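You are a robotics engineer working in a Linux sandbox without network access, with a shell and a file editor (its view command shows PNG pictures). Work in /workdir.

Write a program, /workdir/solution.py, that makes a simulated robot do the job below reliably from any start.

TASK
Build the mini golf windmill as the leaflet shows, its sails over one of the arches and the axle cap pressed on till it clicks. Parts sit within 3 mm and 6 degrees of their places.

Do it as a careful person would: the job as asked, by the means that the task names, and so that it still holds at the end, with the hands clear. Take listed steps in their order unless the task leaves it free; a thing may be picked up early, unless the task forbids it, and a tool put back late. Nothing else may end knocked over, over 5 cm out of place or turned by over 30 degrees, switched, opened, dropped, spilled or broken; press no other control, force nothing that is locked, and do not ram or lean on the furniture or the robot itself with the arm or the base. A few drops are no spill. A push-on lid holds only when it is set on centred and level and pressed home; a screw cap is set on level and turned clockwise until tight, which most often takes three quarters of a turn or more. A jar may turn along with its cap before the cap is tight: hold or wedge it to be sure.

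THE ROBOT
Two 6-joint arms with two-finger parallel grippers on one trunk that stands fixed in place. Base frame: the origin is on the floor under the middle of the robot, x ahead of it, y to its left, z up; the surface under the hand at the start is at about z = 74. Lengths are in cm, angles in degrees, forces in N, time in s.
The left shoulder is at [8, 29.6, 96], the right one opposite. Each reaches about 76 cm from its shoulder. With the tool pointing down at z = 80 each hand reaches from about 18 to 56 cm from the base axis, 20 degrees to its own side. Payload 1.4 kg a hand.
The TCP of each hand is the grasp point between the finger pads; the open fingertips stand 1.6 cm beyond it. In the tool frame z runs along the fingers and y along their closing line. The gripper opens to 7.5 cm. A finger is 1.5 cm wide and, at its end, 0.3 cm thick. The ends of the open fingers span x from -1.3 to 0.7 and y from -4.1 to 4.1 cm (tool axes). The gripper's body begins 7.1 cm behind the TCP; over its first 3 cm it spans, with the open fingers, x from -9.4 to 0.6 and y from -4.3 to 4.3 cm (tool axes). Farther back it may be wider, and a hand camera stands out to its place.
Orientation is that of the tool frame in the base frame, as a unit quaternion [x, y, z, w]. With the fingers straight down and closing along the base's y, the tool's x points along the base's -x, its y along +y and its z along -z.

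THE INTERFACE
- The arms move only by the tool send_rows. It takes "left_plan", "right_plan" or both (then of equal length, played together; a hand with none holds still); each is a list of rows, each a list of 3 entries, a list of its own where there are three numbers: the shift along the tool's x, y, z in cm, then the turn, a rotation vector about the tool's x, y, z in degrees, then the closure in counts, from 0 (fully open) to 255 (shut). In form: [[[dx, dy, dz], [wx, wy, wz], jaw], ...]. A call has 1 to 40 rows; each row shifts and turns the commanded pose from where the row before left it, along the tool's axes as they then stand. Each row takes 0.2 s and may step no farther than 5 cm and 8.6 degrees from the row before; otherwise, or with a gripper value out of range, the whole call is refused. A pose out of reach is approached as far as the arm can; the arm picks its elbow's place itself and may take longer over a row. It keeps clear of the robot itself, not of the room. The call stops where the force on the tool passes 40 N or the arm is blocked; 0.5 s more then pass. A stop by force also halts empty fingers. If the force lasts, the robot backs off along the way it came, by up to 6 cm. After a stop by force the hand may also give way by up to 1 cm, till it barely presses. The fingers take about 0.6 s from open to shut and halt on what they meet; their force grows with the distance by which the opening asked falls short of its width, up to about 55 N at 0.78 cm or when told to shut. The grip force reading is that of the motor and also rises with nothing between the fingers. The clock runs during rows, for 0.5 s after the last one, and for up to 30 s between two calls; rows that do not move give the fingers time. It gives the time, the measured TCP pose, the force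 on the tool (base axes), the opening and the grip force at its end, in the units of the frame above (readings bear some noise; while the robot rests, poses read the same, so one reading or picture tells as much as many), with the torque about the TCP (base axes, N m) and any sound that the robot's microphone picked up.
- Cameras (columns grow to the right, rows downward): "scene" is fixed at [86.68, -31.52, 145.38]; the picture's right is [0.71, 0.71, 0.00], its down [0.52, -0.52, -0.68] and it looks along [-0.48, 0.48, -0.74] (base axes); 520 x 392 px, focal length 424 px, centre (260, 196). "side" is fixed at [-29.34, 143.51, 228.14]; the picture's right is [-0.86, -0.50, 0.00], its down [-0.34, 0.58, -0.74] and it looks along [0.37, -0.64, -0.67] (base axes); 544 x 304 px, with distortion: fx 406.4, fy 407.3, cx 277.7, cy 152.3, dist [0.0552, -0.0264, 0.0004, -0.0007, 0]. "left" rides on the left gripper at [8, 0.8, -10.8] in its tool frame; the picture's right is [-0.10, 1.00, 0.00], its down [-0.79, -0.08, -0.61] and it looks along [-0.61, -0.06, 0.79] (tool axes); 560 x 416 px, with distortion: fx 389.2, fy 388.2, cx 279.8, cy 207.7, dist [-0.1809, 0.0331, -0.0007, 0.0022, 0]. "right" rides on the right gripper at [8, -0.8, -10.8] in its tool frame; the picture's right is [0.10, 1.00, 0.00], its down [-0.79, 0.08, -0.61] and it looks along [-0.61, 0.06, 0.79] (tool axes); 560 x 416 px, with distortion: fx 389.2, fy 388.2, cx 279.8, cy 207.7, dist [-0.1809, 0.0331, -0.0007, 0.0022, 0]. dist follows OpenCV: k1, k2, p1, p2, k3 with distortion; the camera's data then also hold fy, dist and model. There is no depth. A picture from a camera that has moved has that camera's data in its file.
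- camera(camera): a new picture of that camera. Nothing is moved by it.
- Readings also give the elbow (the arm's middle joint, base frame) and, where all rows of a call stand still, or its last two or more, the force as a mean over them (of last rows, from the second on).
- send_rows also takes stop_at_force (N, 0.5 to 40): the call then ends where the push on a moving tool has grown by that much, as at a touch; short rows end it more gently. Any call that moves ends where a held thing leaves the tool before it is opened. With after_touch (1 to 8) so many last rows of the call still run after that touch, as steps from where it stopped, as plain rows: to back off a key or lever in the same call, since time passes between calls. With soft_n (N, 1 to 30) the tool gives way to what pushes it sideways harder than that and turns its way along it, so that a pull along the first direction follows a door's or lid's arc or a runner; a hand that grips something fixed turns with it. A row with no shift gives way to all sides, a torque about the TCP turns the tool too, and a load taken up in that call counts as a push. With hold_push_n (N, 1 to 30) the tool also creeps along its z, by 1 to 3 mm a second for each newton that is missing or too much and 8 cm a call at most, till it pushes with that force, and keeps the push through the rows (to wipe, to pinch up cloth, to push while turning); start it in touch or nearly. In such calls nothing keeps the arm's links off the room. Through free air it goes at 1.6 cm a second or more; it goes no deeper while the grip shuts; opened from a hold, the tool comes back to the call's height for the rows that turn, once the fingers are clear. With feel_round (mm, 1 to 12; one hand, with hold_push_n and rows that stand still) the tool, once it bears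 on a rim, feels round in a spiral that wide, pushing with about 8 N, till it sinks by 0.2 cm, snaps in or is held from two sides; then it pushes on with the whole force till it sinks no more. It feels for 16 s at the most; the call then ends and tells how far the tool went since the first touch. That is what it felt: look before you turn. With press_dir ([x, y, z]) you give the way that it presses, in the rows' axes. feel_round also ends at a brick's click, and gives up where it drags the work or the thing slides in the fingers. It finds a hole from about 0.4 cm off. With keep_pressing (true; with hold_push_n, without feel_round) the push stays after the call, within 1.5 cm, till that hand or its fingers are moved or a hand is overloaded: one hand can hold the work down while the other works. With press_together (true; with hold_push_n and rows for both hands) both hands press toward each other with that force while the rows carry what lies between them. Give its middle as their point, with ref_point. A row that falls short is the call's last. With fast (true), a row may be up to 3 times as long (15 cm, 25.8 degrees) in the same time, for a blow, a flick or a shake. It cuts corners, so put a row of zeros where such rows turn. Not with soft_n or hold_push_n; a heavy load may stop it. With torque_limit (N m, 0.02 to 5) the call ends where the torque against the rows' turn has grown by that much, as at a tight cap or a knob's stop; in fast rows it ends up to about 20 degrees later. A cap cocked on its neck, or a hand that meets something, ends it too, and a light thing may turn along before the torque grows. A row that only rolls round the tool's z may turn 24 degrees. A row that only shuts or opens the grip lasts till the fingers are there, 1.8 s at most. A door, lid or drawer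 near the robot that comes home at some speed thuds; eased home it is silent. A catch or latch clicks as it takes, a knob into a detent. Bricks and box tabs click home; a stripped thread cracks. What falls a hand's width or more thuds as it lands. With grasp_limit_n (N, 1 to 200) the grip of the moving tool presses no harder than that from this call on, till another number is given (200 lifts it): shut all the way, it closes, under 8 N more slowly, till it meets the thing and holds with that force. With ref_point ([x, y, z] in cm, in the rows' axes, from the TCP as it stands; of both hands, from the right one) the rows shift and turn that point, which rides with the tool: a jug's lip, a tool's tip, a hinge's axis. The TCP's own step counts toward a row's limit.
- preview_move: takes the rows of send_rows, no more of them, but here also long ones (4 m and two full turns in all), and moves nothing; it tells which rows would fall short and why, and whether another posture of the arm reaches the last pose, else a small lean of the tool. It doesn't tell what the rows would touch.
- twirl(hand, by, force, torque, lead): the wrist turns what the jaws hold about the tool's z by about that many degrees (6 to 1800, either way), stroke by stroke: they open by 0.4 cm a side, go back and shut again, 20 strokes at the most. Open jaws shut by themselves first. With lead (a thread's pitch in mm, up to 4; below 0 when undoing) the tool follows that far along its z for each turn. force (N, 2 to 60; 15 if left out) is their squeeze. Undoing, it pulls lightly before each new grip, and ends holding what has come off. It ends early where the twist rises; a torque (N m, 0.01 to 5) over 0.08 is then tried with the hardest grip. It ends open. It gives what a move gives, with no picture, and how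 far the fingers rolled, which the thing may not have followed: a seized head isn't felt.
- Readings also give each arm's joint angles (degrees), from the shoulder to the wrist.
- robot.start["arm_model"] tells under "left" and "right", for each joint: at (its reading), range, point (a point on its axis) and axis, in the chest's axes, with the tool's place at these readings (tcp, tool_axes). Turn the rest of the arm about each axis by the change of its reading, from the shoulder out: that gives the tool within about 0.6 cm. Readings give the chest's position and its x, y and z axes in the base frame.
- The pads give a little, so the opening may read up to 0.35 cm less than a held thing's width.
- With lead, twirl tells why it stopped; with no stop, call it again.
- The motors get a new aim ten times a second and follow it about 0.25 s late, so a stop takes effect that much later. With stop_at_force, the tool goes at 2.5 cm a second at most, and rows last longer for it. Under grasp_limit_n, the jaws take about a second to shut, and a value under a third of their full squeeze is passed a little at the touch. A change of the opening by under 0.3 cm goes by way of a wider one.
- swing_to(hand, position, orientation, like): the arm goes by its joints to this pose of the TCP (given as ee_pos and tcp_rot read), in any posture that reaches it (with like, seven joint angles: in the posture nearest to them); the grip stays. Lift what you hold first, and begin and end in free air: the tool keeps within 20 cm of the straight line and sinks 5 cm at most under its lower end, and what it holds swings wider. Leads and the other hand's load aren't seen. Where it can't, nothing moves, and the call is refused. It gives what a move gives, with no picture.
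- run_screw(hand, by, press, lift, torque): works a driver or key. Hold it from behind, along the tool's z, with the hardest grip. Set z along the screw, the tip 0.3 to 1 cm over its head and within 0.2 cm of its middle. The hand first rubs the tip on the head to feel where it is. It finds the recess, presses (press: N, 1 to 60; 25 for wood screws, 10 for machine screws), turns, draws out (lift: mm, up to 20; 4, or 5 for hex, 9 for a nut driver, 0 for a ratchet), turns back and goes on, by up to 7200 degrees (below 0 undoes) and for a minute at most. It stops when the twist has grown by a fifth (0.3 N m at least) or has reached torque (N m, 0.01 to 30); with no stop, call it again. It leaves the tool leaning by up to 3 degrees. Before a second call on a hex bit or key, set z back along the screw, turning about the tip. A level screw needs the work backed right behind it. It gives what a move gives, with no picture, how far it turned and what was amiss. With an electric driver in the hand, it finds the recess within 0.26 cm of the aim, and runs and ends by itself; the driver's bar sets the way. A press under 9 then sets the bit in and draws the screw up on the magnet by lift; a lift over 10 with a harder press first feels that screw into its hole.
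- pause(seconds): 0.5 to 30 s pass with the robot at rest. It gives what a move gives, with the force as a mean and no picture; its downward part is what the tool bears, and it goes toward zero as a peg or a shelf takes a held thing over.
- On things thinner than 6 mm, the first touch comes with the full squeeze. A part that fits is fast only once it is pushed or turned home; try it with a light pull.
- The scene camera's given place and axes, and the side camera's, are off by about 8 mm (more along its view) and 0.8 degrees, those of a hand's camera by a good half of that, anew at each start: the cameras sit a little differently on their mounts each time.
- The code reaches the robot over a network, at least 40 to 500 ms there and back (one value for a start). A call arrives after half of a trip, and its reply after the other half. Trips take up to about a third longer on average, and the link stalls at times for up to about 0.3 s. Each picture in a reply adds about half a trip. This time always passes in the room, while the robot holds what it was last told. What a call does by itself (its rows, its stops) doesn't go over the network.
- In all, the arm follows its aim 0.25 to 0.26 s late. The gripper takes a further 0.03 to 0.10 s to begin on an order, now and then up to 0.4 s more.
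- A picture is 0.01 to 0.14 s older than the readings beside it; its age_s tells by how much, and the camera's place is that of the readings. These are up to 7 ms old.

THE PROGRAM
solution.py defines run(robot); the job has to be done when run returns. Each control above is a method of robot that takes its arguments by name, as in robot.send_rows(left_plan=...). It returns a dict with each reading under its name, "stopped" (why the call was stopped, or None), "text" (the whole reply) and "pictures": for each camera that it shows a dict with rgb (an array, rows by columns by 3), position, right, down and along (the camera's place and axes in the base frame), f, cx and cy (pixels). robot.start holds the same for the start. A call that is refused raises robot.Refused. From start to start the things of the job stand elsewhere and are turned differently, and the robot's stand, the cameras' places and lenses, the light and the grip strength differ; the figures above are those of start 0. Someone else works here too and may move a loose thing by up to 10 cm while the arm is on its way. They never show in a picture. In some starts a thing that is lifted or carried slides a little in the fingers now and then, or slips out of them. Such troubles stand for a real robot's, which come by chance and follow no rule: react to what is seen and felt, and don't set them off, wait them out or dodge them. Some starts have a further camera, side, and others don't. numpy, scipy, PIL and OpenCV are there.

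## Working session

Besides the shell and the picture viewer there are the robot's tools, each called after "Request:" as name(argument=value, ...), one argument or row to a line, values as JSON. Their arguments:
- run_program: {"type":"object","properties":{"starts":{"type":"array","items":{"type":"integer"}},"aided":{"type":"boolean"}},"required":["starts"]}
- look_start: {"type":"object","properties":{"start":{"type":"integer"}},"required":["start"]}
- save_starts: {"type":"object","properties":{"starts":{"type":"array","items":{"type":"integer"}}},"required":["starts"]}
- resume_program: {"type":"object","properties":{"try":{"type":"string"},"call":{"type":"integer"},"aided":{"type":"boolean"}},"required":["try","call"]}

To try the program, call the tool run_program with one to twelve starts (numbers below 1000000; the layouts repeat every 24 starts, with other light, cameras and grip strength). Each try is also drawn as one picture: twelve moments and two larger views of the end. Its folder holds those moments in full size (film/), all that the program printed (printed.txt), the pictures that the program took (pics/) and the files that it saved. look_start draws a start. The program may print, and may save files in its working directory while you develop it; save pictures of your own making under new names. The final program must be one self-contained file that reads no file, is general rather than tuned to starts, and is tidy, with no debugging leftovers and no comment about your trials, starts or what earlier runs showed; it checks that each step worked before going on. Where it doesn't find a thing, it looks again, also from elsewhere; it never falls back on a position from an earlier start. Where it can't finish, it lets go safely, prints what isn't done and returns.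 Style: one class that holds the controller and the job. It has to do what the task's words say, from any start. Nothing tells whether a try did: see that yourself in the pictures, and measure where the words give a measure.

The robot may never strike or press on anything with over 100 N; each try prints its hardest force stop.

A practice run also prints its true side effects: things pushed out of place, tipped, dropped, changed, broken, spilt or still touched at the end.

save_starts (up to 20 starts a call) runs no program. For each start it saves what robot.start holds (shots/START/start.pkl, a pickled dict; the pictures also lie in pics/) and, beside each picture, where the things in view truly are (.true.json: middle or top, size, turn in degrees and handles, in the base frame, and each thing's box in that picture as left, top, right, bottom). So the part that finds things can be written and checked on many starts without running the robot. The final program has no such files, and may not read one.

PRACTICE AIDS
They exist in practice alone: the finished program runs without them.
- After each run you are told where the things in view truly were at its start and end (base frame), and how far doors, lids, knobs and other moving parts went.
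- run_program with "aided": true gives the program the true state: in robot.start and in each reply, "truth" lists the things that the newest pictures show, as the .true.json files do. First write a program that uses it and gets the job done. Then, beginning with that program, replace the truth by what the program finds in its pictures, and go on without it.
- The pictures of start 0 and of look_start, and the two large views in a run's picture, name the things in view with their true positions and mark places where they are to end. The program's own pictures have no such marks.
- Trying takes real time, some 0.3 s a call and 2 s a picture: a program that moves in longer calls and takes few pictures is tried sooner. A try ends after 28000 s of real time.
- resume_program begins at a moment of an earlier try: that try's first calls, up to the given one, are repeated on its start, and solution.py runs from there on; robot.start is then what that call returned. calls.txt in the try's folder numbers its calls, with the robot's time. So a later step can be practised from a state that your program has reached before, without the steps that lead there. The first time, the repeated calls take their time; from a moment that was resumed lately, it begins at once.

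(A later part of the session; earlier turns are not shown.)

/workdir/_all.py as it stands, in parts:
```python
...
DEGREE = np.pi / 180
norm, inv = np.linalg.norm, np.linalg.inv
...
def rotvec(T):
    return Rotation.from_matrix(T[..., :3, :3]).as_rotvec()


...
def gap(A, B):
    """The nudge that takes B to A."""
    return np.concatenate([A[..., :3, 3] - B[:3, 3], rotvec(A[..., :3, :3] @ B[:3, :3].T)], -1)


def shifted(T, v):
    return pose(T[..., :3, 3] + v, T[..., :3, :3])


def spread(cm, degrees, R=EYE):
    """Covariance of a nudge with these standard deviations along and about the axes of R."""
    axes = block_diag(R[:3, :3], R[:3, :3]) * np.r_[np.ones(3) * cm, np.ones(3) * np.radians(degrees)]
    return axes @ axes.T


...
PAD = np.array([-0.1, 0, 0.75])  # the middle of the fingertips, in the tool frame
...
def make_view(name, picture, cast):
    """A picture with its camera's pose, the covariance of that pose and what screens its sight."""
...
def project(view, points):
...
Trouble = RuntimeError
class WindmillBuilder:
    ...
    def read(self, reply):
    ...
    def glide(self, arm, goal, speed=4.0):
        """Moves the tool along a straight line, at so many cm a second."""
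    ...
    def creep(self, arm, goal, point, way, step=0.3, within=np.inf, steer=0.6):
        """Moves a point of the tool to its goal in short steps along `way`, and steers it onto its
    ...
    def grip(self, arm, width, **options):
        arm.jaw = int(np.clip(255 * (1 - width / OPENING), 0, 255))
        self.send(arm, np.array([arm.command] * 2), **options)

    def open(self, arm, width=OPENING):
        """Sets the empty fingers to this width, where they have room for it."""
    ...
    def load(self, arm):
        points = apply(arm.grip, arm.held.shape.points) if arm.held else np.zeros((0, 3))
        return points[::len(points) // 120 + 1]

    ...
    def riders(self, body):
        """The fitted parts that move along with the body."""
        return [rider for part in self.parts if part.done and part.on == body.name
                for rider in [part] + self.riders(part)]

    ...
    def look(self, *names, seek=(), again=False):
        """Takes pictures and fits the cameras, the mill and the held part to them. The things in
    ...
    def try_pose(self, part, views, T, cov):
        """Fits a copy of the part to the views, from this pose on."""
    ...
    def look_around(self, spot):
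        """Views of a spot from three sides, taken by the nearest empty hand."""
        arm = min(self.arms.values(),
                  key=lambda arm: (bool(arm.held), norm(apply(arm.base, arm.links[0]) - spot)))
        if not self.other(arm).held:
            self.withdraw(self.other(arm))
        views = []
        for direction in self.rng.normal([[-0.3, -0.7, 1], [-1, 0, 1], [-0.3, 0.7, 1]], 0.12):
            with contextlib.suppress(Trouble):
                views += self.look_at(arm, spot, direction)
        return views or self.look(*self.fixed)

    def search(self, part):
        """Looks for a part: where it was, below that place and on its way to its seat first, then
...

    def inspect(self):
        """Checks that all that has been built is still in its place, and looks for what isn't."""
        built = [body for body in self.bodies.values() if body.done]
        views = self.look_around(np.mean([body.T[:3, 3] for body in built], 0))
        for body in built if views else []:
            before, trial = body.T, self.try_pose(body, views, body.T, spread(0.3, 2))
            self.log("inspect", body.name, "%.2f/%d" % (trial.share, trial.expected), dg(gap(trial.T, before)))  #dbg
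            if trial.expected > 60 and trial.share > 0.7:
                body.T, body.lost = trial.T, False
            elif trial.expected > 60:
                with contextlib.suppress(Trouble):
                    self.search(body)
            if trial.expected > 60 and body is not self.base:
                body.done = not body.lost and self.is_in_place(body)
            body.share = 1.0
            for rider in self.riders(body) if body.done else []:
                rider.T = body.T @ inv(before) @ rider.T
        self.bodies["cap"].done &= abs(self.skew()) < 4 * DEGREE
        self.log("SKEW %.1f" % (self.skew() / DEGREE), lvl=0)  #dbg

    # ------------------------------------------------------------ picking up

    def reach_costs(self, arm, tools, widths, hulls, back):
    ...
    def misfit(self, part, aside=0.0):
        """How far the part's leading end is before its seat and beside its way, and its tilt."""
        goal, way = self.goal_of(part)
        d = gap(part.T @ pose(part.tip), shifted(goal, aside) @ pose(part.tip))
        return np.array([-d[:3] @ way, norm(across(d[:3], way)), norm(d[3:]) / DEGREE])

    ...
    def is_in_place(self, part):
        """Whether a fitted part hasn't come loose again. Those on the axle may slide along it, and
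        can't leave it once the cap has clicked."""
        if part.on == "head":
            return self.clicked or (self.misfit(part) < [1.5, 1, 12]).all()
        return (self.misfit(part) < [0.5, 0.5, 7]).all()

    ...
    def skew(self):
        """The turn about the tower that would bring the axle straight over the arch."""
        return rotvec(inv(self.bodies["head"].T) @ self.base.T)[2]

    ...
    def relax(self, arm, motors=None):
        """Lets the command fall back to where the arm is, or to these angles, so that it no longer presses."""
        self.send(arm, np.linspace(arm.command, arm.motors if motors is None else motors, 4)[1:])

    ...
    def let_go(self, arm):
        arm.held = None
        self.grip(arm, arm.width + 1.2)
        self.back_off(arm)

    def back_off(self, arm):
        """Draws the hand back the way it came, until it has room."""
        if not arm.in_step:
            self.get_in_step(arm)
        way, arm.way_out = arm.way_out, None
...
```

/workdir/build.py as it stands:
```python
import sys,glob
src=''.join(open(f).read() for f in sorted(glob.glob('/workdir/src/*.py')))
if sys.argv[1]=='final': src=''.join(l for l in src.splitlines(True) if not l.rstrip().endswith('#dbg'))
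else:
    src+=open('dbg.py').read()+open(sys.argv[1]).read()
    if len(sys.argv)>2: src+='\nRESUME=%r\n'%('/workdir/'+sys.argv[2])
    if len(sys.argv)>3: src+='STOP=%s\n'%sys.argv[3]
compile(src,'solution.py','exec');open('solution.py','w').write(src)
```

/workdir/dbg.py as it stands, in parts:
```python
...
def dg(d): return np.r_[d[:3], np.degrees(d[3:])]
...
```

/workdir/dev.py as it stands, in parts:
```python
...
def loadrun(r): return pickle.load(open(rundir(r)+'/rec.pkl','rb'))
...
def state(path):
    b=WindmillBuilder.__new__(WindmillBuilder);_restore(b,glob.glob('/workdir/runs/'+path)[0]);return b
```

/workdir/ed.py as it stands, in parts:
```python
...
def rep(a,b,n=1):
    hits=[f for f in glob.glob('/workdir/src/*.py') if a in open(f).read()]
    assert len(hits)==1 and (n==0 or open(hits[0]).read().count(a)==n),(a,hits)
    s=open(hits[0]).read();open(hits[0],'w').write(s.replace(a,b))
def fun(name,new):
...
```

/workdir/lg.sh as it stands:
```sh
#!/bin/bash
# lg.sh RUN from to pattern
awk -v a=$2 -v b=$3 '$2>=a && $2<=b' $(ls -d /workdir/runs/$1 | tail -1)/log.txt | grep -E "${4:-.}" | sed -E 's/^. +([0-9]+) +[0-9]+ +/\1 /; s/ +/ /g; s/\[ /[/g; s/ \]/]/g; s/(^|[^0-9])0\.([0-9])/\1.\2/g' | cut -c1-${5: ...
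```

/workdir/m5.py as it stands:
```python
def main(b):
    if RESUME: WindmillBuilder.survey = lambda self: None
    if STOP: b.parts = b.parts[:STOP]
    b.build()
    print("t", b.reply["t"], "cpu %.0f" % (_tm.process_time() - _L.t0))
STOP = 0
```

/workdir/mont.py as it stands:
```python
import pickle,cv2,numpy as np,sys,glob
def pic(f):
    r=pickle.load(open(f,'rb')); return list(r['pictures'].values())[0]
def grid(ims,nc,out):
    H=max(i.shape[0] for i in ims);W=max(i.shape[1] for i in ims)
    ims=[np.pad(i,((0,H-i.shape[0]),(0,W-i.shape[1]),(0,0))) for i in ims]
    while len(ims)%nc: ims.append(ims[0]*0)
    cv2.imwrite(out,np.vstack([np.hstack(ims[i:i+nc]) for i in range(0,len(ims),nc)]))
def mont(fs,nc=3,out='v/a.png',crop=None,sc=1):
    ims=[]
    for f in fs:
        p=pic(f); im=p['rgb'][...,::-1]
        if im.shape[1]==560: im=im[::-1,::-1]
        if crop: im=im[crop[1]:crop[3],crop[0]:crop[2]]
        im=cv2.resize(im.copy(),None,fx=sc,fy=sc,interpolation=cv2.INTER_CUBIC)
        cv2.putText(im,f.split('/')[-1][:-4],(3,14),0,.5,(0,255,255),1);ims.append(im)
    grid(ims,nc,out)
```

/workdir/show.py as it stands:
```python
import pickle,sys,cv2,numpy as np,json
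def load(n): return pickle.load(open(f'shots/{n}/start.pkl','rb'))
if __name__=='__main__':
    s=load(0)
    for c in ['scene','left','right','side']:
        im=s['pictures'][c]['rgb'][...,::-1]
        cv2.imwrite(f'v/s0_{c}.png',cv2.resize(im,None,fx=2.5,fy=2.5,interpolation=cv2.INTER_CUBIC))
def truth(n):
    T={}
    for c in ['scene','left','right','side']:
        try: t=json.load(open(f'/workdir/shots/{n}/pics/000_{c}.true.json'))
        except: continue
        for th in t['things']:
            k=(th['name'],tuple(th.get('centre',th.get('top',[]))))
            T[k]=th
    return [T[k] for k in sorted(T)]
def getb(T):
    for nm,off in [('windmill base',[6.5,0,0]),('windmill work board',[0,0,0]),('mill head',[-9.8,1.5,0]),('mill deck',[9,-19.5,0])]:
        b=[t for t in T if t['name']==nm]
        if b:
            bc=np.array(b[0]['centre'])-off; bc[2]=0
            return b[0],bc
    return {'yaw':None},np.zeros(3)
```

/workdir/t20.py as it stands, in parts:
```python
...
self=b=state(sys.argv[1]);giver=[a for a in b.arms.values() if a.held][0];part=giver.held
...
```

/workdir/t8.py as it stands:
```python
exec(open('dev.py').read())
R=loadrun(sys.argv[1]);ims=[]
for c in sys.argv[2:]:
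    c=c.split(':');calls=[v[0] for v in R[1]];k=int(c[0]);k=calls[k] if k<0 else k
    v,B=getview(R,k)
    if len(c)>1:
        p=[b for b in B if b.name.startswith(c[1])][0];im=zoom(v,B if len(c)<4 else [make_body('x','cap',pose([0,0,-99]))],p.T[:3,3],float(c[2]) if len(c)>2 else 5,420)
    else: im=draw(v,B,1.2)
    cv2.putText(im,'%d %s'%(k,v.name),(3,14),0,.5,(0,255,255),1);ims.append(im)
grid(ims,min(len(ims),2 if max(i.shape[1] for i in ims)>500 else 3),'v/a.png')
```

```bash
cd /workdir && ls runs/052_start205/pics | grep -E "^(6[3-9]|7[0-4])[0-9]_.*png" | tr '\n' ' '; cat > t54.py <<'E'
exec(open('dev.py').read())
R=loadrun('052_start205');ims=[]
b=state('052_start205/state_head_done.pkl')
for k in (562,657,563,658):
    for name,p in R[0][k][2]['pictures'].items():
        v=make_view(name,p,0);v.T=b.fixed[name].T
        c=project(v,np.array([[6.5,0,11.]]))[0].astype(int);r=90 if name=='scene' else 40
        im=np.ascontiguousarray(np.array(p['rgb'])[max(0,c[1]-r):c[1]+r,max(0,c[0]-r):c[0]+r,::-1])
        ims.append(cv2.resize(im,(480,480),interpolation=cv2.INTER_CUBIC))
cv2.imwrite('v/b.png',np.vstack([np.hstack(ims[:2]),np.hstack(ims[2:])]))
E
python3 t54.py
```

```text
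639_left.png 640_right.png 646_left.png 647_right.png 651_left.png 652_right.png 661_left.png 662_right.png 668_left.png 669_right.png 680_left.png 681_right.png 683_scene.png 684_side.png 686_scene.png 687_side.png 693_left.png 697_left.png 701_left.png 706_left.png 714_left.png 727_left.png 728_right.png 735_left.png 736_right.png 741_left.png 742_right.png 
```

View /workdir/v/b.png

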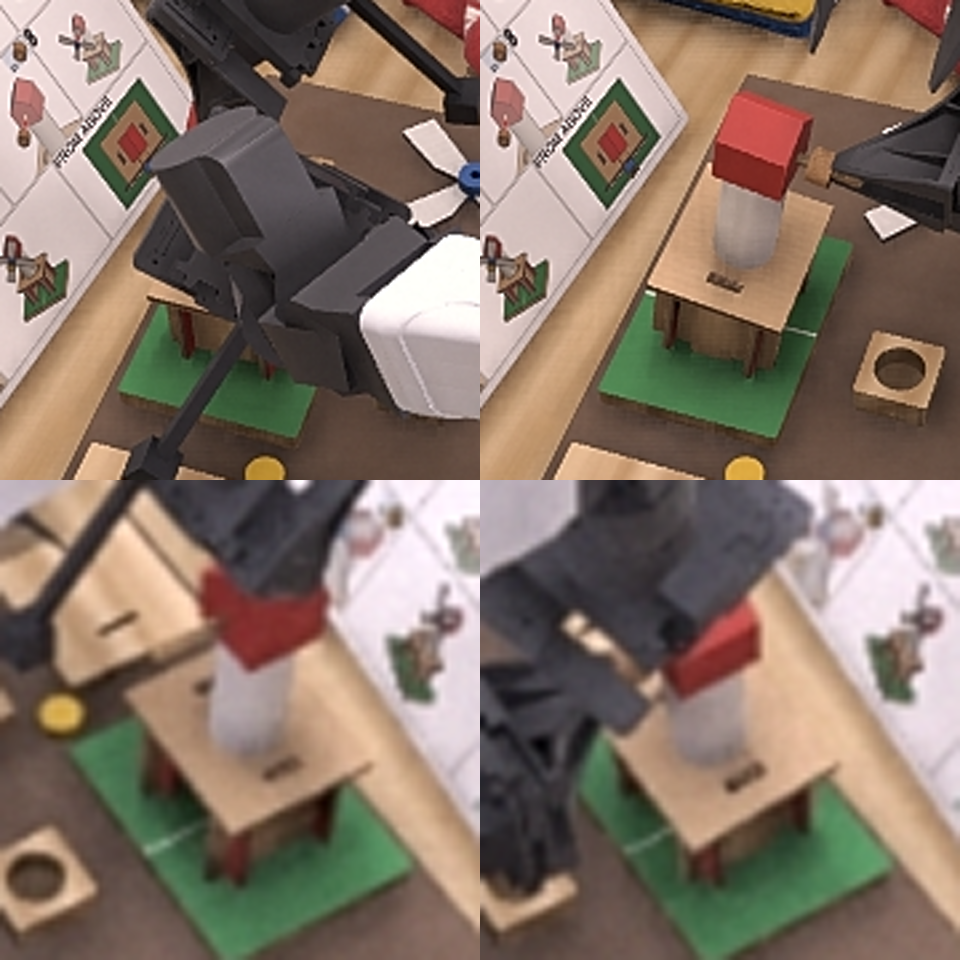

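```bash
cd /workdir && cat > e1.py <<'E'
from ed import *
rep('''        arm.held = None
        self.grip(arm, arm.width + 1.2)
        self.creep(arm, shifted(tool, -way * (self.misfit(part)[0] + 0.6)), PAD, -way, within=0.1)
        self.grip(arm, 1.5)
        self.creep(arm, shifted(tool, 0.1 * way), PAD, way, steer=0.4)
        part.T = goal
        self.back_off(arm)
''','''        arm.held, width, before = None, arm.width, shifted(tool, -way * (self.misfit(part)[0] + 0.7))
        self.grip(arm, width + 1.2)
        self.creep(arm, before, PAD, -way, within=0.1)
        self.grip(arm, 1.5)
        self.creep(arm, shifted(before, 0.4 * way), PAD, way, within=0.1)
        self.creep(arm, shifted(tool, 0.1 * way), PAD, way, steer=0.4)
        self.relax(arm)
        self.glide(arm, shifted(arm.tool, -0.4 * way))
        self.grip(arm, width + 2)  # fingers that rub on the axle would drag the mill along
        part.T = goal
        self.back_off(arm)
''')
fun('inspect','''    def inspect(self):
        """Checks that all that has been built is still in its place, and looks for what isn't."""
        built = [body for body in self.bodies.values() if body.done]
        for part in built[1:]:
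            part.lost = part.share < 0.3 and part.expected > 40
        views = self.look_around(np.mean([body.T[:3, 3] for body in built], 0))
        for body in built:
            before, trial = body.T, self.try_pose(body, views, body.T, spread(0.3, 2))
            self.log("inspect", body.name, body.lost, "%.2f/%d" % (trial.share, trial.expected), dg(gap(trial.T, before)))  #dbg
            if trial.expected > 60 or body.lost:
                if trial.share > 0.7:
                    body.T, body.lost = trial.T, False
                else:
                    with contextlib.suppress(Trouble):
                        self.search(body)
                body.done = body is self.base or (not body.lost and self.is_in_place(body))
            body.share = 1.0
            for rider in self.riders(body) if body.done else []:
                rider.T = body.T @ inv(before) @ rider.T
        self.bodies["cap"].done &= abs(self.skew()) < 4 * DEGREE
        self.log("SKEW %.1f" % (self.skew() / DEGREE), lvl=0)  #dbg
''')
E
python3 e1.py && grep -n "def fit" -A75 src/f_see.py | cut -c1-140; cat ed.py
```

```text
185:def fit(views, bodies, others=(), seek=(), ties=()):
186-    """Moves the views and the bodies within their covariances until the bodies' edges lie on those
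187-    in the pictures, and narrows the covariances. The things in `seek` may be many pixels off, and
188-    `ties` are pairs of a part and the body on whose plug or axle it sits.
189-    Notes on each thing how much of its edges was to be `expected` and what `share` was found."""
190-    things = views + bodies
191-    priors = [thing.T for thing in things]
192-    for thing in seek:
193-        if thing in views:
194-            lock(thing, [thing], [b for b in bodies if b not in seek], bodies + list(others))
195-        else:
196-            lock(thing, views, [thing] + thing.riders, bodies + list(others))
197-    info = block_diag(*[inv(thing.cov) for thing in things])
198-    for widths in ((3.0, 2.0, 2.0), (1.5, 1.2, 1.2)):
199-        edges = joined([find_edges(view, bodies, others, 4) for view in views])
200-        own = np.c_[edges.view[:, None] == range(len(views)), edges.body[:, None] == range(len(bodies))]
201-        J = np.hstack([edge_terms(edges, thing.T) * own[:, [i]] * (-1 if i < len(views) else 1)
202-                       for i, thing in enumerate(things)])
203-        group = np.unique(edges.edge * len(views) + edges.view, return_inverse=True)[1]
204-        pull = info @ np.concatenate([gap(prior, thing.T) for prior, thing in zip(priors, things)])
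205-        d, stiffness = np.zeros(len(pull)), info
206-        for terms, miss in (tie_terms(things, *tie) for tie in ties):
207-            stiffness, pull = stiffness + terms.T @ terms, pull + miss @ terms
208-        for width in widths:
209-            aim, suits = match(edges.offset, edges.strength, J @ d, width)
210-            # The points of one edge share their error, so a long edge counts less than its length.
211-            w = suits * edges.weight
212-            w = w / (0.4 ** 2 + 0.25 ** 2 * np.bincount(group, w)[group])
213-            cov = inv(stiffness + (J.T * w) @ J)
214-            d = cov @ (pull + (w * aim) @ J)
215-        for thing, step in zip(things, d.reshape(-1, 6)):
216-            thing.T = nudge(thing.T, step)
217-    found = edges.weight * (match(edges.offset, edges.strength, J @ d, 1.5)[1] > 0.15)
218-    for i, thing in enumerate(things):
219-        thing.cov = cov[6 * i:6 * i + 6, 6 * i:6 * i + 6]
220-        thing.expected = edges.weight @ own[:, i]
221-        thing.share = found @ own[:, i] / (thing.expected + 1e-6)
222-
223-
224-def clearings(view, bodies):
225-    """For each pixel, how far it is from the nearest edge of these bodies."""
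226-    blank = np.ones(view.size[::-1], np.uint8)
227-    blank[tuple(find_edges(view, bodies, (), 1).pixels.round().astype(int).T[::-1])] = 0
228-    return np.dstack([cv2.distanceTransform(blank, cv2.DIST_L2, 3)] * 3)
229-
230-
231-def resemblance(view, shape, R, spots, margin):
232-    """How much the picture looks like the shape, turned by R, at each of the spots: 0 to 1. Edges
233-    that belong to known things count less."""
234-    scores = np.zeros(len(spots))
235-    tiles = np.floor(spots[:, :2] / 16) @ [1, 100]
236-    for tile in np.unique(tiles):
237-        here = np.flatnonzero(tiles == tile)
238-        T = pose(spots[here].mean(0), R)
239-        points, _, sideways, colours, lengths, _ = outline_of(shape, T, view.T[:3, 3])
240-        local, eye = apply(inv(T), points), apply(inv(T), view.T[:3, 3])
241-        weight = lengths * norm(sideways, axis=1)
242-        for solid in shape.solids:
243-            weight = weight * ~hides(solid, local, eye)
244-        count = int(np.clip(weight.sum() / 4, 32, 120))
245-        i = np.searchsorted(weight.cumsum(), (np.arange(count) + 0.5) / count * weight.sum())
246-        pairs = (points[i] - T[:3, 3])[:, None] + unit(sideways[i])[:, None] * [[-margin], [margin]]
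247-        pixels = project(view, spots[here, None, None] + pairs)
248-        tones = sample(view.tones, pixels)
249-        contrast = (tones[:, :, 0] - tones[:, :, 1]) ** 2 @ [3, 3, 1]
250-        alike = (likeness(tones, colours[i]) * shows(view, pixels)).prod(2)
251-        if view.clear is not None:
252-            half = norm(pixels[:, :, 0] - pixels[:, :, 1], axis=2) / 2 + 0.1
253-            alike *= np.clip(sample(view.clear, pixels.mean(2))[..., 0] / half, 0.3, 1)
254-        scores[here] = (alike * contrast / (contrast + 0.05)).mean(1)
255-    return scores
256-
257-
import glob
def rep(a,b,n=1):
    hits=[f for f in glob.glob('/workdir/src/*.py') if a in open(f).read()]
    assert len(hits)==1 and (n==0 or open(hits[0]).read().count(a)==n),(a,hits)
    s=open(hits[0]).read();open(hits[0],'w').write(s.replace(a,b))
def fun(name,new):
    import re
    for f in glob.glob('/workdir/src/*.py'):
        s=open(f).read();m=re.search(r'^( *)(@staticmethod\n *)?def %s\('%name,s,re.M)
        if m:
            ind=m.group(1);e=re.search(r'\n\n+(?=%s[^ \n])'%(' {0,%d}'%len(ind)),s[m.end():]);end=m.end()+e.start()+1 if e else len(s.rstrip('\n'))+1
            if not new: end=m.end()+e.end() if e else len(s)
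            open(f,'w').write(s[:m.start()]+new.lstrip('\n')+s[end:]);return
    raise KeyError(name)
```

```bash
cd /workdir && cat > e1.py <<'E'
from ed import *
rep('''        for part in built[1:]:
            part.lost = part.share < 0.3 and part.expected > 40
        views = self.look_around(np.mean([body.T[:3, 3] for body in built], 0))
        for body in built:
''','''        middle = np.mean([body.T[:3, 3] for body in built], 0)
        views = self.look_around(middle)
        if not any(view.name in self.arms for view in views):  # too much has changed for them to fit
            for part in built[1:]:
                part.lost = part.share < 0.5
            views = self.look_around(middle)
        for body in built:
''')
rep('''        return views or self.look(*self.fixed)
''','''        if not (views := views or self.look(*self.fixed)):
            raise Trouble("the pictures don't show the work place")
        return views
''')
E
python3 e1.py && grep -n "look_around" src/*.py | cut -c1-140
```

```text
src/i_job.py:1:    def look_around(self, spot):
src/i_job.py:26:            views = self.look_around(last[:3, 3] * [1, 1, 0.6])
src/i_job.py:57:        views = self.look_around(middle)
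src/i_job.py:61:            views = self.look_around(middle)
```

```bash
cd /workdir && cat > e1.py <<'E'
from ed import *
rep('''        if not (views := views or self.look(*self.fixed)):
            raise Trouble("the pictures don't show the work place")
        return views
''','''        return views or self.look(*self.fixed)
''')
rep('''            views = self.look_around(middle)
        for body in built:
''','''            if not (views := self.look_around(middle)):
                raise Trouble("the pictures don't show the mill")
        for body in built:
''')
E
python3 e1.py && python3 build.py m5.py runs/052_start205/state_spacer_again.pkl && sed -n 672,677p runs/052_start205/calls.txt; cat dbg.py | cut -c1-200 | head -60
```

```text
672 963.9 s send_rows
673 964.4 s preview_move
674 968.1 s send_rows
675 969.6 s pause
676 970.1 s camera
677 970.8 s camera

import pickle as _pk, time as _tm, os as _os, traceback as _tb
np.set_printoptions(precision=2, suppress=True, linewidth=200)
def dg(d): return np.r_[d[:3], np.degrees(d[3:])]
_L = Record(f=None, t0=_tm.process_time(), n=0, rec=[], truth={}, echo=0, views=[], O=None)
def _log(self, *a, lvl=1, view=None):
    s = " ".join(str(x) for x in a)
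    if view is not None:
        _L.views.append((view.call, view.name, view.T, view.cov, np.array(view.screens, np.float32), {b.name: b.T for b in self.known()}, self.casts.get(view.name, 0)))
        s += " #%d" % view.call
    if _L.f: _L.f.write("%d %4d %5.0f %s\n" % (lvl, _L.n, _tm.process_time() - _L.t0, s)); _L.f.flush()
    if lvl <= _L.echo: print(s)
WindmillBuilder.log = _log
_picture = WindmillBuilder.picture
def _pic(self, name):
    v = _picture(self, name); v.call = _L.n; return v
WindmillBuilder.picture = _pic
class _Proxy:
    def __init__(s, r):
        s.r = r; s.start = r.start; s.Refused = r.Refused; _L.rec.append(("start", {}, r.start)); s.note(r.start)
    def note(s, rep):
        for t in rep.get("truth", []):
            _L.truth.setdefault(t["name"], []).append((_L.n, t))
            if t["name"] == "windmill base" and _L.O is None: _L.O = np.array(t["centre"]) - [6.5, 0, 1.5]
    def __getattr__(s, k):
        def f(**kw):
            _L.n += 1
            try: rep = getattr(s.r, k)(**kw)
            except s.Refused as e:
                _L.rec.append((k, kw, str(e))); raise
            _L.rec.append((k, kw, rep)); s.note(rep)
            for line in rep.get("text", "").split("\n"):
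                if k == "send_rows" and not line.startswith(("t:", "left_", "right_", "chest", "left joints", "right joints")): _log(None, "SOUND", line[:300], lvl=0)
            return rep
        return f
def _save(self, tag):
    st = {k: v for k, v in vars(self).items() if k not in ("robot", "views", "reply", "parts", "bodies", "board", "base", "fixed", "stand")}
    fx = {k: Record(T=v.T, cov=v.cov) for k, v in self.fixed.items()}
    _pk.dump((st, fx, {p.name: (p.T, p.cov, p.done, p.lost, getattr(p, 'origin', None)) for p in self.bodies.values()}, _L.O), open("state_%s.pkl" % tag.replace(" ", "_"), "wb"))
    self.log("STATE", tag, "call", _L.n, "t", self.reply["t"])
def _restore(self, path):
    st, fx, ps, _L.O = _pk.load(open(path, "rb"))
    vars(self).update(st); self.fixed = fx
    self.bodies = {body.name: body for body in make_kit()}
    self.stand, self.board, self.base, *self.parts = self.bodies.values()
    for p in self.bodies.values(): p.T, p.cov, p.done, p.lost, p.origin = ps[p.name]
    for a in self.arms.values():
        if a.held: a.held = self.bodies[a.held.name]
        if not hasattr(a, "lead"): a.lead = np.zeros(6)
WindmillBuilder.save = _save
def _tru(self, part):
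    nm = {"base": "windmill base", "plain wall": "plain mill wall", "arched wall": "arched mill wall", "deck": "mill deck", "tube": "tower tube", "head": "mill head", "spacer": "cork spacer", "sails":
    L = [t for n, t in _L.truth.get(nm, []) if n == _L.truth[nm][-1][0]]
    if not L or part.T is None or _L.O is None: return ""
    P = part.shape.points; c = apply(part.T, (P.min(0) + P.max(0)) / 2)
    t = min(L, key=lambda t: norm(t["centre"] - _L.O - c))
    return "est-true %s true %s tilt %s yaw %s" % (c - (t["centre"] - _L.O), t["centre"] - _L.O, t["tilt"], t["yaw"])
WindmillBuilder.tru = _tru
def run(robot):
    _L.f = open("log.txt", "w"); _L.n = 0; _L.rec = []; _L.views = []; _L.truth = {}; _L.O = None; _L.t0 = _tm.process_time()
```

Request:
resume_program(
  try="052_start205",
  call=674,
)

```text
start 205: the program ran to its end; ended at 1581 s after 389 calls; force stops 0; side effects: none; picture: runs/053_start205/film.png
truly, at the start (base frame, cm): plain mill wall middle [57.0, 17.0, 80.0], turned 0.0 degrees; arched mill wall middle [38.5, 14.0, 78.7], turned -90.0 degrees; plain mill wall middle [57.0, 11.0, 80.0], turned 0.0 degrees; arched mill wall middle [44.5, 14.0, 78.7], turned -90.0 degrees; mill deck middle [58.0, -25.5, 76.0], turned -90.0 degrees; tower tube middle [40.9, -13.7, 79.1], turned -7.0 degrees; mill head middle [39.2, -4.5, 78.9], turned -90.0 degrees; cork spacer middle [32.4, 7.3, 74.8], turned 6.0 degrees; sail cross middle [42.5, -25.0, 75.5], turned -90.0 degrees; yellow axle cap middle [49.8, 6.6, 75.2], turned 12.0 degrees; green long-sleeved shirt middle [48.1, 35.1, 76.6], its own corners (two of the hem, then the upper outer ends) [[43.5, 34.5, 74.3], [43.0, 38.9, 74.1], [50.6, 41.2, 75.6], [56.0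, 31.5, 74.4]], the middle of its top edge [51.4, 44.9, 74.2], 17% lying open; red t-shirt middle [45.2, -48.0, 76.2], its own corners (two of the hem, then the upper outer ends) [[40.1, -50.4, 74.3], [45.6, -47.4, 74.2], [48.4, -54.2, 74.1], [40.8, -36.5, 74.1]], the middle of its top edge [49.7, -44.5, 74.2], 22% lying open
truly, at the end (base frame, cm): plain mill wall middle [53.7, -1.0, 80.2], turned 3.0 degrees; arched mill wall middle [50.7, -5.0, 80.1], turned -87.0 degrees; plain mill wall middle [54.1, -8.6, 80.2], turned 3.0 degrees; arched mill wall middle [57.1, -4.6, 80.1], turned -87.0 degrees; mill deck middle [53.9, -4.7, 85.3], turned -87.0 degrees; tower tube middle [54.0, -4.7, 89.0], turned -64.0 degrees; mill head middle [51.6, -4.9, 95.3], turned -87.0 degrees; cork spacer middle [50.6, -4.9, 95.4], turned -87.0 degrees; sail cross middle [48.9, -5.0, 95.4], turned 93.0 degrees; yellow axle cap middle [47.2, -5.1, 95.5], turned -87.0 degrees; green long-sleeved shirt middle [48.1, 35.1, 76.6], its own corners (two of the hem, then the upper outer ends) [[43.5, 34.5, 74.3], [43.0, 38.9, 74.1], [50.6, 41.2, 75.6], [56.0, 31.5, 74.4]], the middle of its top edge [51.4, 44.9, 74.2], 17% lying open; red t-shirt middle [45.2, -48.0, 76.2], its own corners (two of the hem, then the upper outer ends) [[40.1, -50.4, 74.3], [45.6, -47.4, 74.2], [48.4, -54.2, 74.1], [40.8, -36.5, 74.1]], the middle of its top edge [49.7, -44.5, 74.2], 22% lying open; windmill base middle [53.9, -4.8, 75.5], turned -87.0 degrees
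FOUND sail cross [ 2.46  0.22 21.39] [0.99 0.13 0.  ] True 
SKEW 1.2
SOUND heard: snap
Setback: the cap doesn't sit as it should
FOUND cap [ 0.42 -0.22 21.59] [ 0.97  0.25 -0.05] True 
SKEW 0.5
The windmill is built.
t 1581.0 cpu 51
```

```bash
cd /workdir; ./lg.sh 053_start205 0 400 'sits|STRAIGHT|RESULT|FOUND|SKEW|centre|TROUB|STATE|inspect|hints' 150; ./lg.sh 053_start205 32 62 'creep|send' 110 | grep -vE "send.*w 3\.4" | tail -34
```

```text
15 STATE spacer call 15 t 991.3
77 sits spacer .97/69 [.03 .05 1.2] skew -.8 
77 RESULT spacer [.03 .05 1.2] 
77 STATE spacer done call 77 t 1063.6
104 STATE sail cross call 104 t 1124.5
169 sits sail cross .26/400 [-.15 .16 1.48] skew -1.2 
188 hints sail cross | [2.5 .3 21.4] .26/633 | [1.8 .2 19.6] .18/636 | [2.6 -.4 18.7] .21/572 | [2. -.1 18.] .19/571 | [3.3 .2 16.6] .22/505 | [3.1 -.
188 FOUND sail cross [2.46 .22 21.39] [.99 .13 0.] True 
188 RESULT sail cross [.04 .1 .34] 
188 STATE sail cross done call 188 t 1235.4
203 inspect base False .93/317 [.03 -.01 -.01 .05 .04 -.04]
203 inspect first plain wall False .94/93 [-0. -.08 -.01 -.39 .17 .96]
203 inspect second plain wall False .97/62 [-.02 .02 .04 -.04 -.26 .07]
203 inspect first arched wall False .00/38 [-.04 -.02 -.03 -.97 .27 .1]
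203 inspect second arched wall False .88/98 [-.03 .01 -.04 .12 .48 .48]
203 inspect deck False .97/285 [-.01 .02 -.01 .23 .02 -.03]
203 inspect tube False .99/74 [-.03 .02 .01 .04 -.42 .26]
203 inspect head False .88/117 [.02 .06 .03 -.58 .26 -.29]
203 inspect spacer False .00/10 [-.12 -.25 .01 -.3 .31 2.44]
203 inspect sail cross False .94/522 [-.03 -0. -.01 .07 -.23 -.06]
203 SKEW 1.2
227 STATE cap call 227 t 1334.9
254 STRAIGHTEN cap 2.803422742941711
259 STRAIGHTEN cap 1.9610363342092616
292 STATE cap clicked call 292 t 1426.4
299 centre cap [-.45 .12 0.] [-.03 -.05]
304 centre cap [-.2 -.06 0.] [.04 .02]
312 sits cap .98/71 [.02 .03 .91] skew -2.7 
312 TROUBLE the cap doesn't sit as it should
312 STATE trouble 312 call 312 t 1447.5
329 hints cap | [.4 -.2 21.6] .98/82 | [.4 -.2 21.6] .98/82 | [1.7 -.9 19.3] .42/66 | [-0. -.8 18.1] .20/88 | [.3 .2 16.7] .19/83 | [1. -.5 15.7] .12/
329 FOUND cap [.42 -.22 21.59] [.97 .25 -.05] True 
350 STATE cap again clicked call 350 t 1521.2
353 STRAIGHTEN cap -4.187657461873529
360 centre cap [-.18 -.22 0.] [.01 -.03]
365 centre cap [-.15 -.18 0.] [0. -.06]
373 sits cap 1.00/65 [.03 .15 3.47] skew -.4 
373 RESULT cap [.03 .15 3.47] 
373 STATE cap done call 373 t 1546.0
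387 inspect base False .93/339 [.05 -.01 -.03 -.17 -.28 .04]
387 inspect first plain wall False .96/62 [.19 -.12 -.03 -.54 -1.3 .48]
387 inspect second plain wall False .95/74 [-.09 .06 .02 .52 .65 .32]
387 inspect first arched wall False .00/33 [-.11 -.02 .12 1.03 -.75 .52]
387 inspect second arched wall False .86/122 [-.05 .02 .04 .51 .48 -.01]
387 inspect deck False .98/303 [-.02 -.02 .04 .44 .31 -.08]
387 inspect tube False 1.00/75 [.03 .04 -.02 -.46 -.02 -.29]
387 inspect head False .96/108 [-.09 .02 .04 .12 .25 .5]
387 inspect spacer False .00/7 [0. .02 -.03 -.02 .29 .42]
387 inspect sail cross False .91/601 [.04 .01 -.04 .13 -.27 -.02]
387 inspect cap False .99/106 [.05 .02 -.04 -.45 -.37 .36]
387 SKEW .5
43 creep [.08 -.05 .02 .16 -.22 -.03] lag [.13 -.18 -.25 .91 .2 -.29] [-1.9 3.4 2.3]
44 send left 1 lag [.03 .25 -.3 .87 .28 .14] F [-1.5 1.9 1.4] w 2.35 None
44 creep [-.06 -.02 -.01 .12 -.05 .02] lag [.07 -.16 -.27 .86 .36 -.25] [-1.5 1.9 1.4]
48 send left 2 lag [0. .21 -.31 1.02 .08 .12] F [-.3 -.6 .9] w 3.55 None
48 creep [-2.01 -.66 -.08 .06 .05 .17] lag [.05 -.11 -.26 .92 .41 -.07] [-.3 -.6 .9]
49 send left 2 lag [-.16 .47 -.17 -.88 -.84 .13] F [-.1 1.2 1.1] w 3.55 None
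49 creep [-1.65 -.38 -.16 .28 .03 .18] lag [-.1 .1 -.08 -.38 -.3 .67] [-.1 1.2 1.1]
50 send left 1 lag [-.09 .48 -.07 -1.15 -.48 .16] F [.8 .3 1.6] w 3.55 None
50 creep [-1.2 -.19 -.06 .21 -.02 -0.] lag [-.06 .07 -.07 -.51 -.37 .38] [.8 .3 1.6]
51 send left 1 lag [-.09 .5 .04 -1.32 -.43 .16] F [.2 -.1 1.2] w 3.55 None
51 creep [-.92 -.07 -.05 .21 -.02 -0.] lag [-.07 .08 -.1 -.56 -.39 .33] [.2 -.1 1.2]
52 send left 1 lag [-.07 .51 .12 -1.51 -.57 .17] F [.4 .1 .8] w 3.55 None
52 creep [-.62 .05 -.03 .14 -.07 .17] lag [-.07 .17 -.11 -.62 -.43 .49] [.4 .1 .8]
53 send left 1 lag [-.05 .2 .29 -1.23 -.4 .15] F [.3 -.7 .1] w 3.55 None
53 creep [-.34 .02 .08 .21 -.02 -0.] lag [-.09 .18 -.01 -.51 -.35 .33] [.3 -.7 .1]
54 send left 1 lag [-.11 -.01 0. -.87 -.53 .07] F [1.1 -1.5 .6] w 3.55 None
54 creep [-.14 -.08 .27 .03 -.05 .06] lag [-.09 .09 .23 -.73 -.4 .4] [1.1 -1.5 .6]
55 send left 1 lag [-.05 -.05 .01 -1.15 -.39 .2] F [1.8 -1.8 -2.5] w 3.55 None
55 creep [-.01 -.04 .22 .07 -.11 -0.] lag [-.05 .08 .33 -.88 -.56 .32] [1.8 -1.8 -2.5]
56 send left 1 lag [-.07 -.21 -.06 -.49 -.27 .15] F [-1.5 1.4 .4] w 3.55 None
56 creep [-.01 -.08 .09 .57 .17 -.12] lag [-.05 .02 .34 -.55 -.36 .19] [-1.5 1.4 .4]
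57 send left 1 lag [-.06 -.25 .07 -.39 -.18 .07] F [1.9 -.1 -1.4] w 3.55 None
57 creep [-.01 -.01 -.02 .76 .31 -.17] lag [-.05 .04 .27 -.45 -.26 .12] [1.9 -.1 -1.4]
58 send left 2 lag [-.11 -0. -.2 -.65 -.41 .25] F [1.6 -2. -2.6] w 1.56 None
58 creep [.38 -.06 -.01 .68 .15 -.01] lag [-.06 -.01 .28 -.53 -.41 .28] [1.6 -2. -2.6]
59 send left 1 lag [.01 -.04 .11 .77 .72 .13] F [-1.8 2.7 .9] w 1.56 None
59 creep [.19 .09 -.19 1. .39 -.06] lag [.01 -.19 -.2 .89 .34 -.7] [-1.8 2.7 .9]
60 send left 1 lag [.05 .06 .18 .68 .69 .15] F [-1.2 2.2 .5] w 1.56 None
60 creep [.09 .09 -.17 .93 .34 -.01] lag [.02 -.13 -.3 .98 .38 -.63] [-1.2 2.2 .5]
61 send left 1 lag [.14 .07 .3 .51 .75 .2] F [-.8 .9 1.5] w 1.56 None
61 creep [.08 .11 -.1 .8 .25 -.01] lag [.07 -.05 -.33 1. .35 -.6] [-.8 .9 1.5]
62 send left 1 lag [.04 .03 .01 .84 .45 .02] F [-.4 .5 .2] w 1.56 None
62 creep [0. -.01 .05 .51 .22 .17] lag [.04 -.11 -.24 .82 .39 -.4] [-.4 .5 .2]
62 creep [3.75 .05 .06 .51 .22 .17] lag [.04 -.11 -.24 .82 .39 -.4] [-.4 .5 .2]
```

```bash
cd /workdir && grep -c "FOUND sail" runs/04[049]*/log.txt | grep -v ":0"; grep -h "sits sail" runs/04[49]*/log.txt | awk '{print $(NF-5), $6,$7}' | grep -oE "[01]\.[0-9]+/[0-9]+" | tr '\n' ' '; echo; ./lg.sh 053_start205 156 188 'look|hints|send|boar' 330 | head -30; python3 t8.py 053_start205 168 169
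```

```text
runs/049_start194/log.txt:1
0.96/452 0.96/452 0.96/250 0.96/250 0.96/423 0.96/423 0.95/486 0.95/486 0.97/411 0.97/411 0.98/500 0.98/500 0.95/455 0.95/455 0.98/502 0.98/502 0.90/285 0.90/285 0.96/386 0.96/386 0.94/374 0.94/374 0.94/471 0.94/471 0.95/485 0.95/485 0.97/330 0.97/330 0.98/254 0.98/254 0.98/450 0.98/450 0.96/424 0.96/424 0.99/336 0.99/336 0.96/390 0.96/390 0.98/368 0.98/368 0.95/368 0.95/368 0.99/413 0.99/413 0.95/400 0.95/400 0.97/391 
156 send right 1 lag [.01 .3 -.29 -.62 -.18 -.52] F [-3.4 -1.5 1.3] w 1.46 None
157 send right 1 lag [.1 .39 -.38 -.56 -.06 -.64] F [-3.8 -1.6 .9] w 1.46 None
158 send right 3 lag [-.12 .07 -.05 .19 .08 .21] F [.3 .6 .5] w 1.46 None
159 send right 1 lag [.05 -.34 .22 .12 .74 .47] F [3.1 1.2 .4] w 1.46 None
160 send right 2 lag [.02 -.26 -.23 .02 .59 .48] F [1.9 1.8 -.5] w 4.78 None
161 send right 3 lag [.17 -.16 -.07 .83 .89 .92] F [1.8 1.6 -.2] w 4.78 None
164 look left .55 of 334 [-.01 -.03 -.01 -0. .04 -.02] #163
164 look right .38 of 262 [.05 -.1 -.06 -.04 .09 -.24] #164
164 boboar .93/39 fiplai .88/5 dedeck .86/28 tutube .81/51 hehead .60/86 sasail .32/381
169 look left .49 of 347 [0. -.06 -.01 -.01 .13 .04] #168
169 look right .31 of 280 [-.03 -.14 -.46 -.28 .66 -.13] #169
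169 boboar .93/38 dedeck .66/34 tutube .79/58 hehead .52/85 spspac .18/4 sasail .26/400
171 send left 17 lag [.01 -.42 .12 .42 -.87 -.87] F [.8 -.5 -1.3] w 7.49 None
172 send right 2 lag [-.11 -.17 -.08 .7 .07 .57] F [-1.2 -2.8 -1.8] w 7.46 None
174 send right 22 lag [.01 -.25 -.27 .95 -.53 -.78] F [-.3 .7 -1.7] w 7.46 None
176 look right .86 of 657 [.01 .02 -.09 .04 .15 .07] #176
176 boboar .89/208 babase .83/116 fiplai .97/25 seplai .71/18 fiarch .75/16 search .84/17 dedeck .87/106 tutube .81/31 hehead .86/85 spspac .56/14 cacap .95/15
178 send right 7 lag [.19 .4 -.28 .82 1.58 .97] F [-1.7 -3.5 -.5] w 7.46 None
180 look right .80 of 652 [0. -.1 -.01 .15 -.03 -.12] #180
180 boboar .98/201 babase .93/117 fiplai .92/14 seplai .74/24 search .85/26 dedeck .83/92 tutube .50/30 hehead .49/102 spspac .14/22 cacap .96/18
182 send right 34 lag [-.06 .19 -.11 .51 -.72 .93] F [-3.6 -.2 -1.9] w 7.46 None
184 look right .73 of 519 [-.08 .05 .01 .02 -.09 .2] #184
184 boboar .84/146 babase .83/107 fiplai .47/22 seplai .74/12 search .81/12 dedeck .80/101 tutube .44/15 hehead .55/79 spspac .15/21
188 look right .72 of 515 [-.12 .06 -.01 .01 -.19 .2] #188
188 boboar .84/146 babase .82/107 fiplai .49/22 seplai .67/12 search .83/12 dedeck .80/98 tutube .18/12 hehead .54/81 spspac .14/21
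188 hints sail cross | [2.5 .3 21.4] .26/633 | [1.8 .2 19.6] .18/636 | [2.6 -.4 18.7] .21/572 | [2. -.1 18.] .19/571 | [3.3 .2 16.6] .22/505 | [3.1 -.2 15.8] .20/517 | [3.3 -0. 15.] .20/519 | [3.5 .3 13.7] .19/487 | [3.1 .2 12.6] .18/526 | [3.4 -.2 10.9] .15/378 | [4. 0. 9.4] .15/350 | [4.1 .6 7.9] .19/267 | [4.2 .3 7.1] .20/248
```

View /workdir/v/a.png

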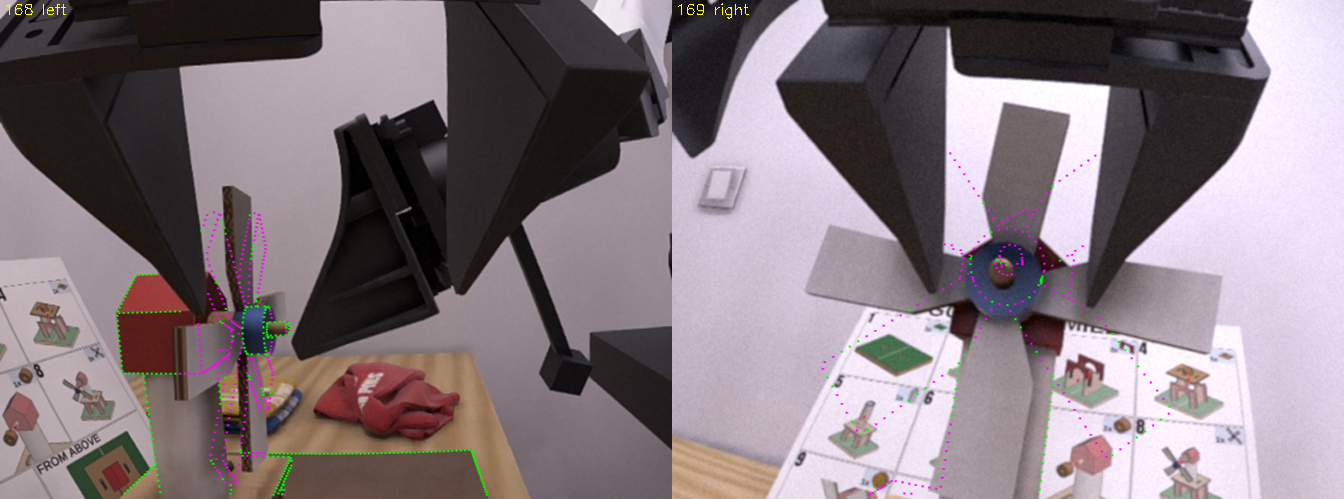

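```bash
cd /workdir && cat > t55.py <<'E'
exec(open('dev.py').read())
for d in sorted(sum([glob.glob('runs/%s*'%a) for a in sys.argv[1:]],[])):
    L=open(d+'/log.txt').read();m=re.search(r'STATE cap clicked call (\d+)',L)
    if not m: continue
    R=pickle.load(open(d+'/rec.pkl','rb'));n=int(m[1]);seq=[];last=0
    for v in R[1]:
        if v[0]>n-45 and v[0]>last+1: seq.append(('|' if last<n<v[0] else '')+'%5.1f'%np.degrees(rotvec(inv(v[5]['head'])@v[5]['base'])[2]))
        last=v[0]
    print(d[5:],' '.join(seq),re.findall(r'SKEW (\S+)',L)[-1:])
E
python3 t55.py 049 053
```

```text
049_start193   1.0   1.1   1.0 |  0.9   1.0   1.0   1.0   0.5   0.5   1.1 ['0.6']
049_start196  -1.1  -1.0  -0.9 | -0.4  -0.2  -0.1   0.2   1.0   1.2   1.3 ['1.1']
049_start201  -1.8   0.2  -0.1 | -1.4  -1.6  -1.5  -1.4  -1.1  -0.8  -0.6 ['-0.7']
049_start203  -1.2  -1.6   0.1   0.7 | -0.5   1.0  -0.4  -0.4  -0.4   0.3  -0.1   0.2 ['0.1']
049_start204  -2.2  -1.2  -0.6 |  0.5   0.7   0.9   1.0   1.1   0.6   0.4 ['0.7']
049_start207   0.8   0.8   0.8 |  0.6   0.1  -0.4  -0.5  -1.2  -0.8   0.0 ['-0.3']
049_start208  -2.0  -2.2  -1.6  -1.4 |  0.8   0.8   0.8   0.8   0.4   0.4   0.7 ['0.4']
049_start210  -0.9  -0.2   0.2 |  0.0  -0.1  -0.3  -0.3  -0.2   0.0  -0.2 ['-0.3']
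049_start213  -0.6  -0.5  -0.1 |  0.2   0.5   0.0   0.3  -0.0   0.8   0.0   0.0   0.5 ['0.3']
053_start205   2.8   2.0   1.0   0.6 | -2.9  -3.5  -3.7  -2.7  -3.3  -4.3  -4.0  -4.1  -4.1  -4.2  -0.2  -0.3  -0.4  -0.4   0.3   0.3   0.6 ['0.5']
```

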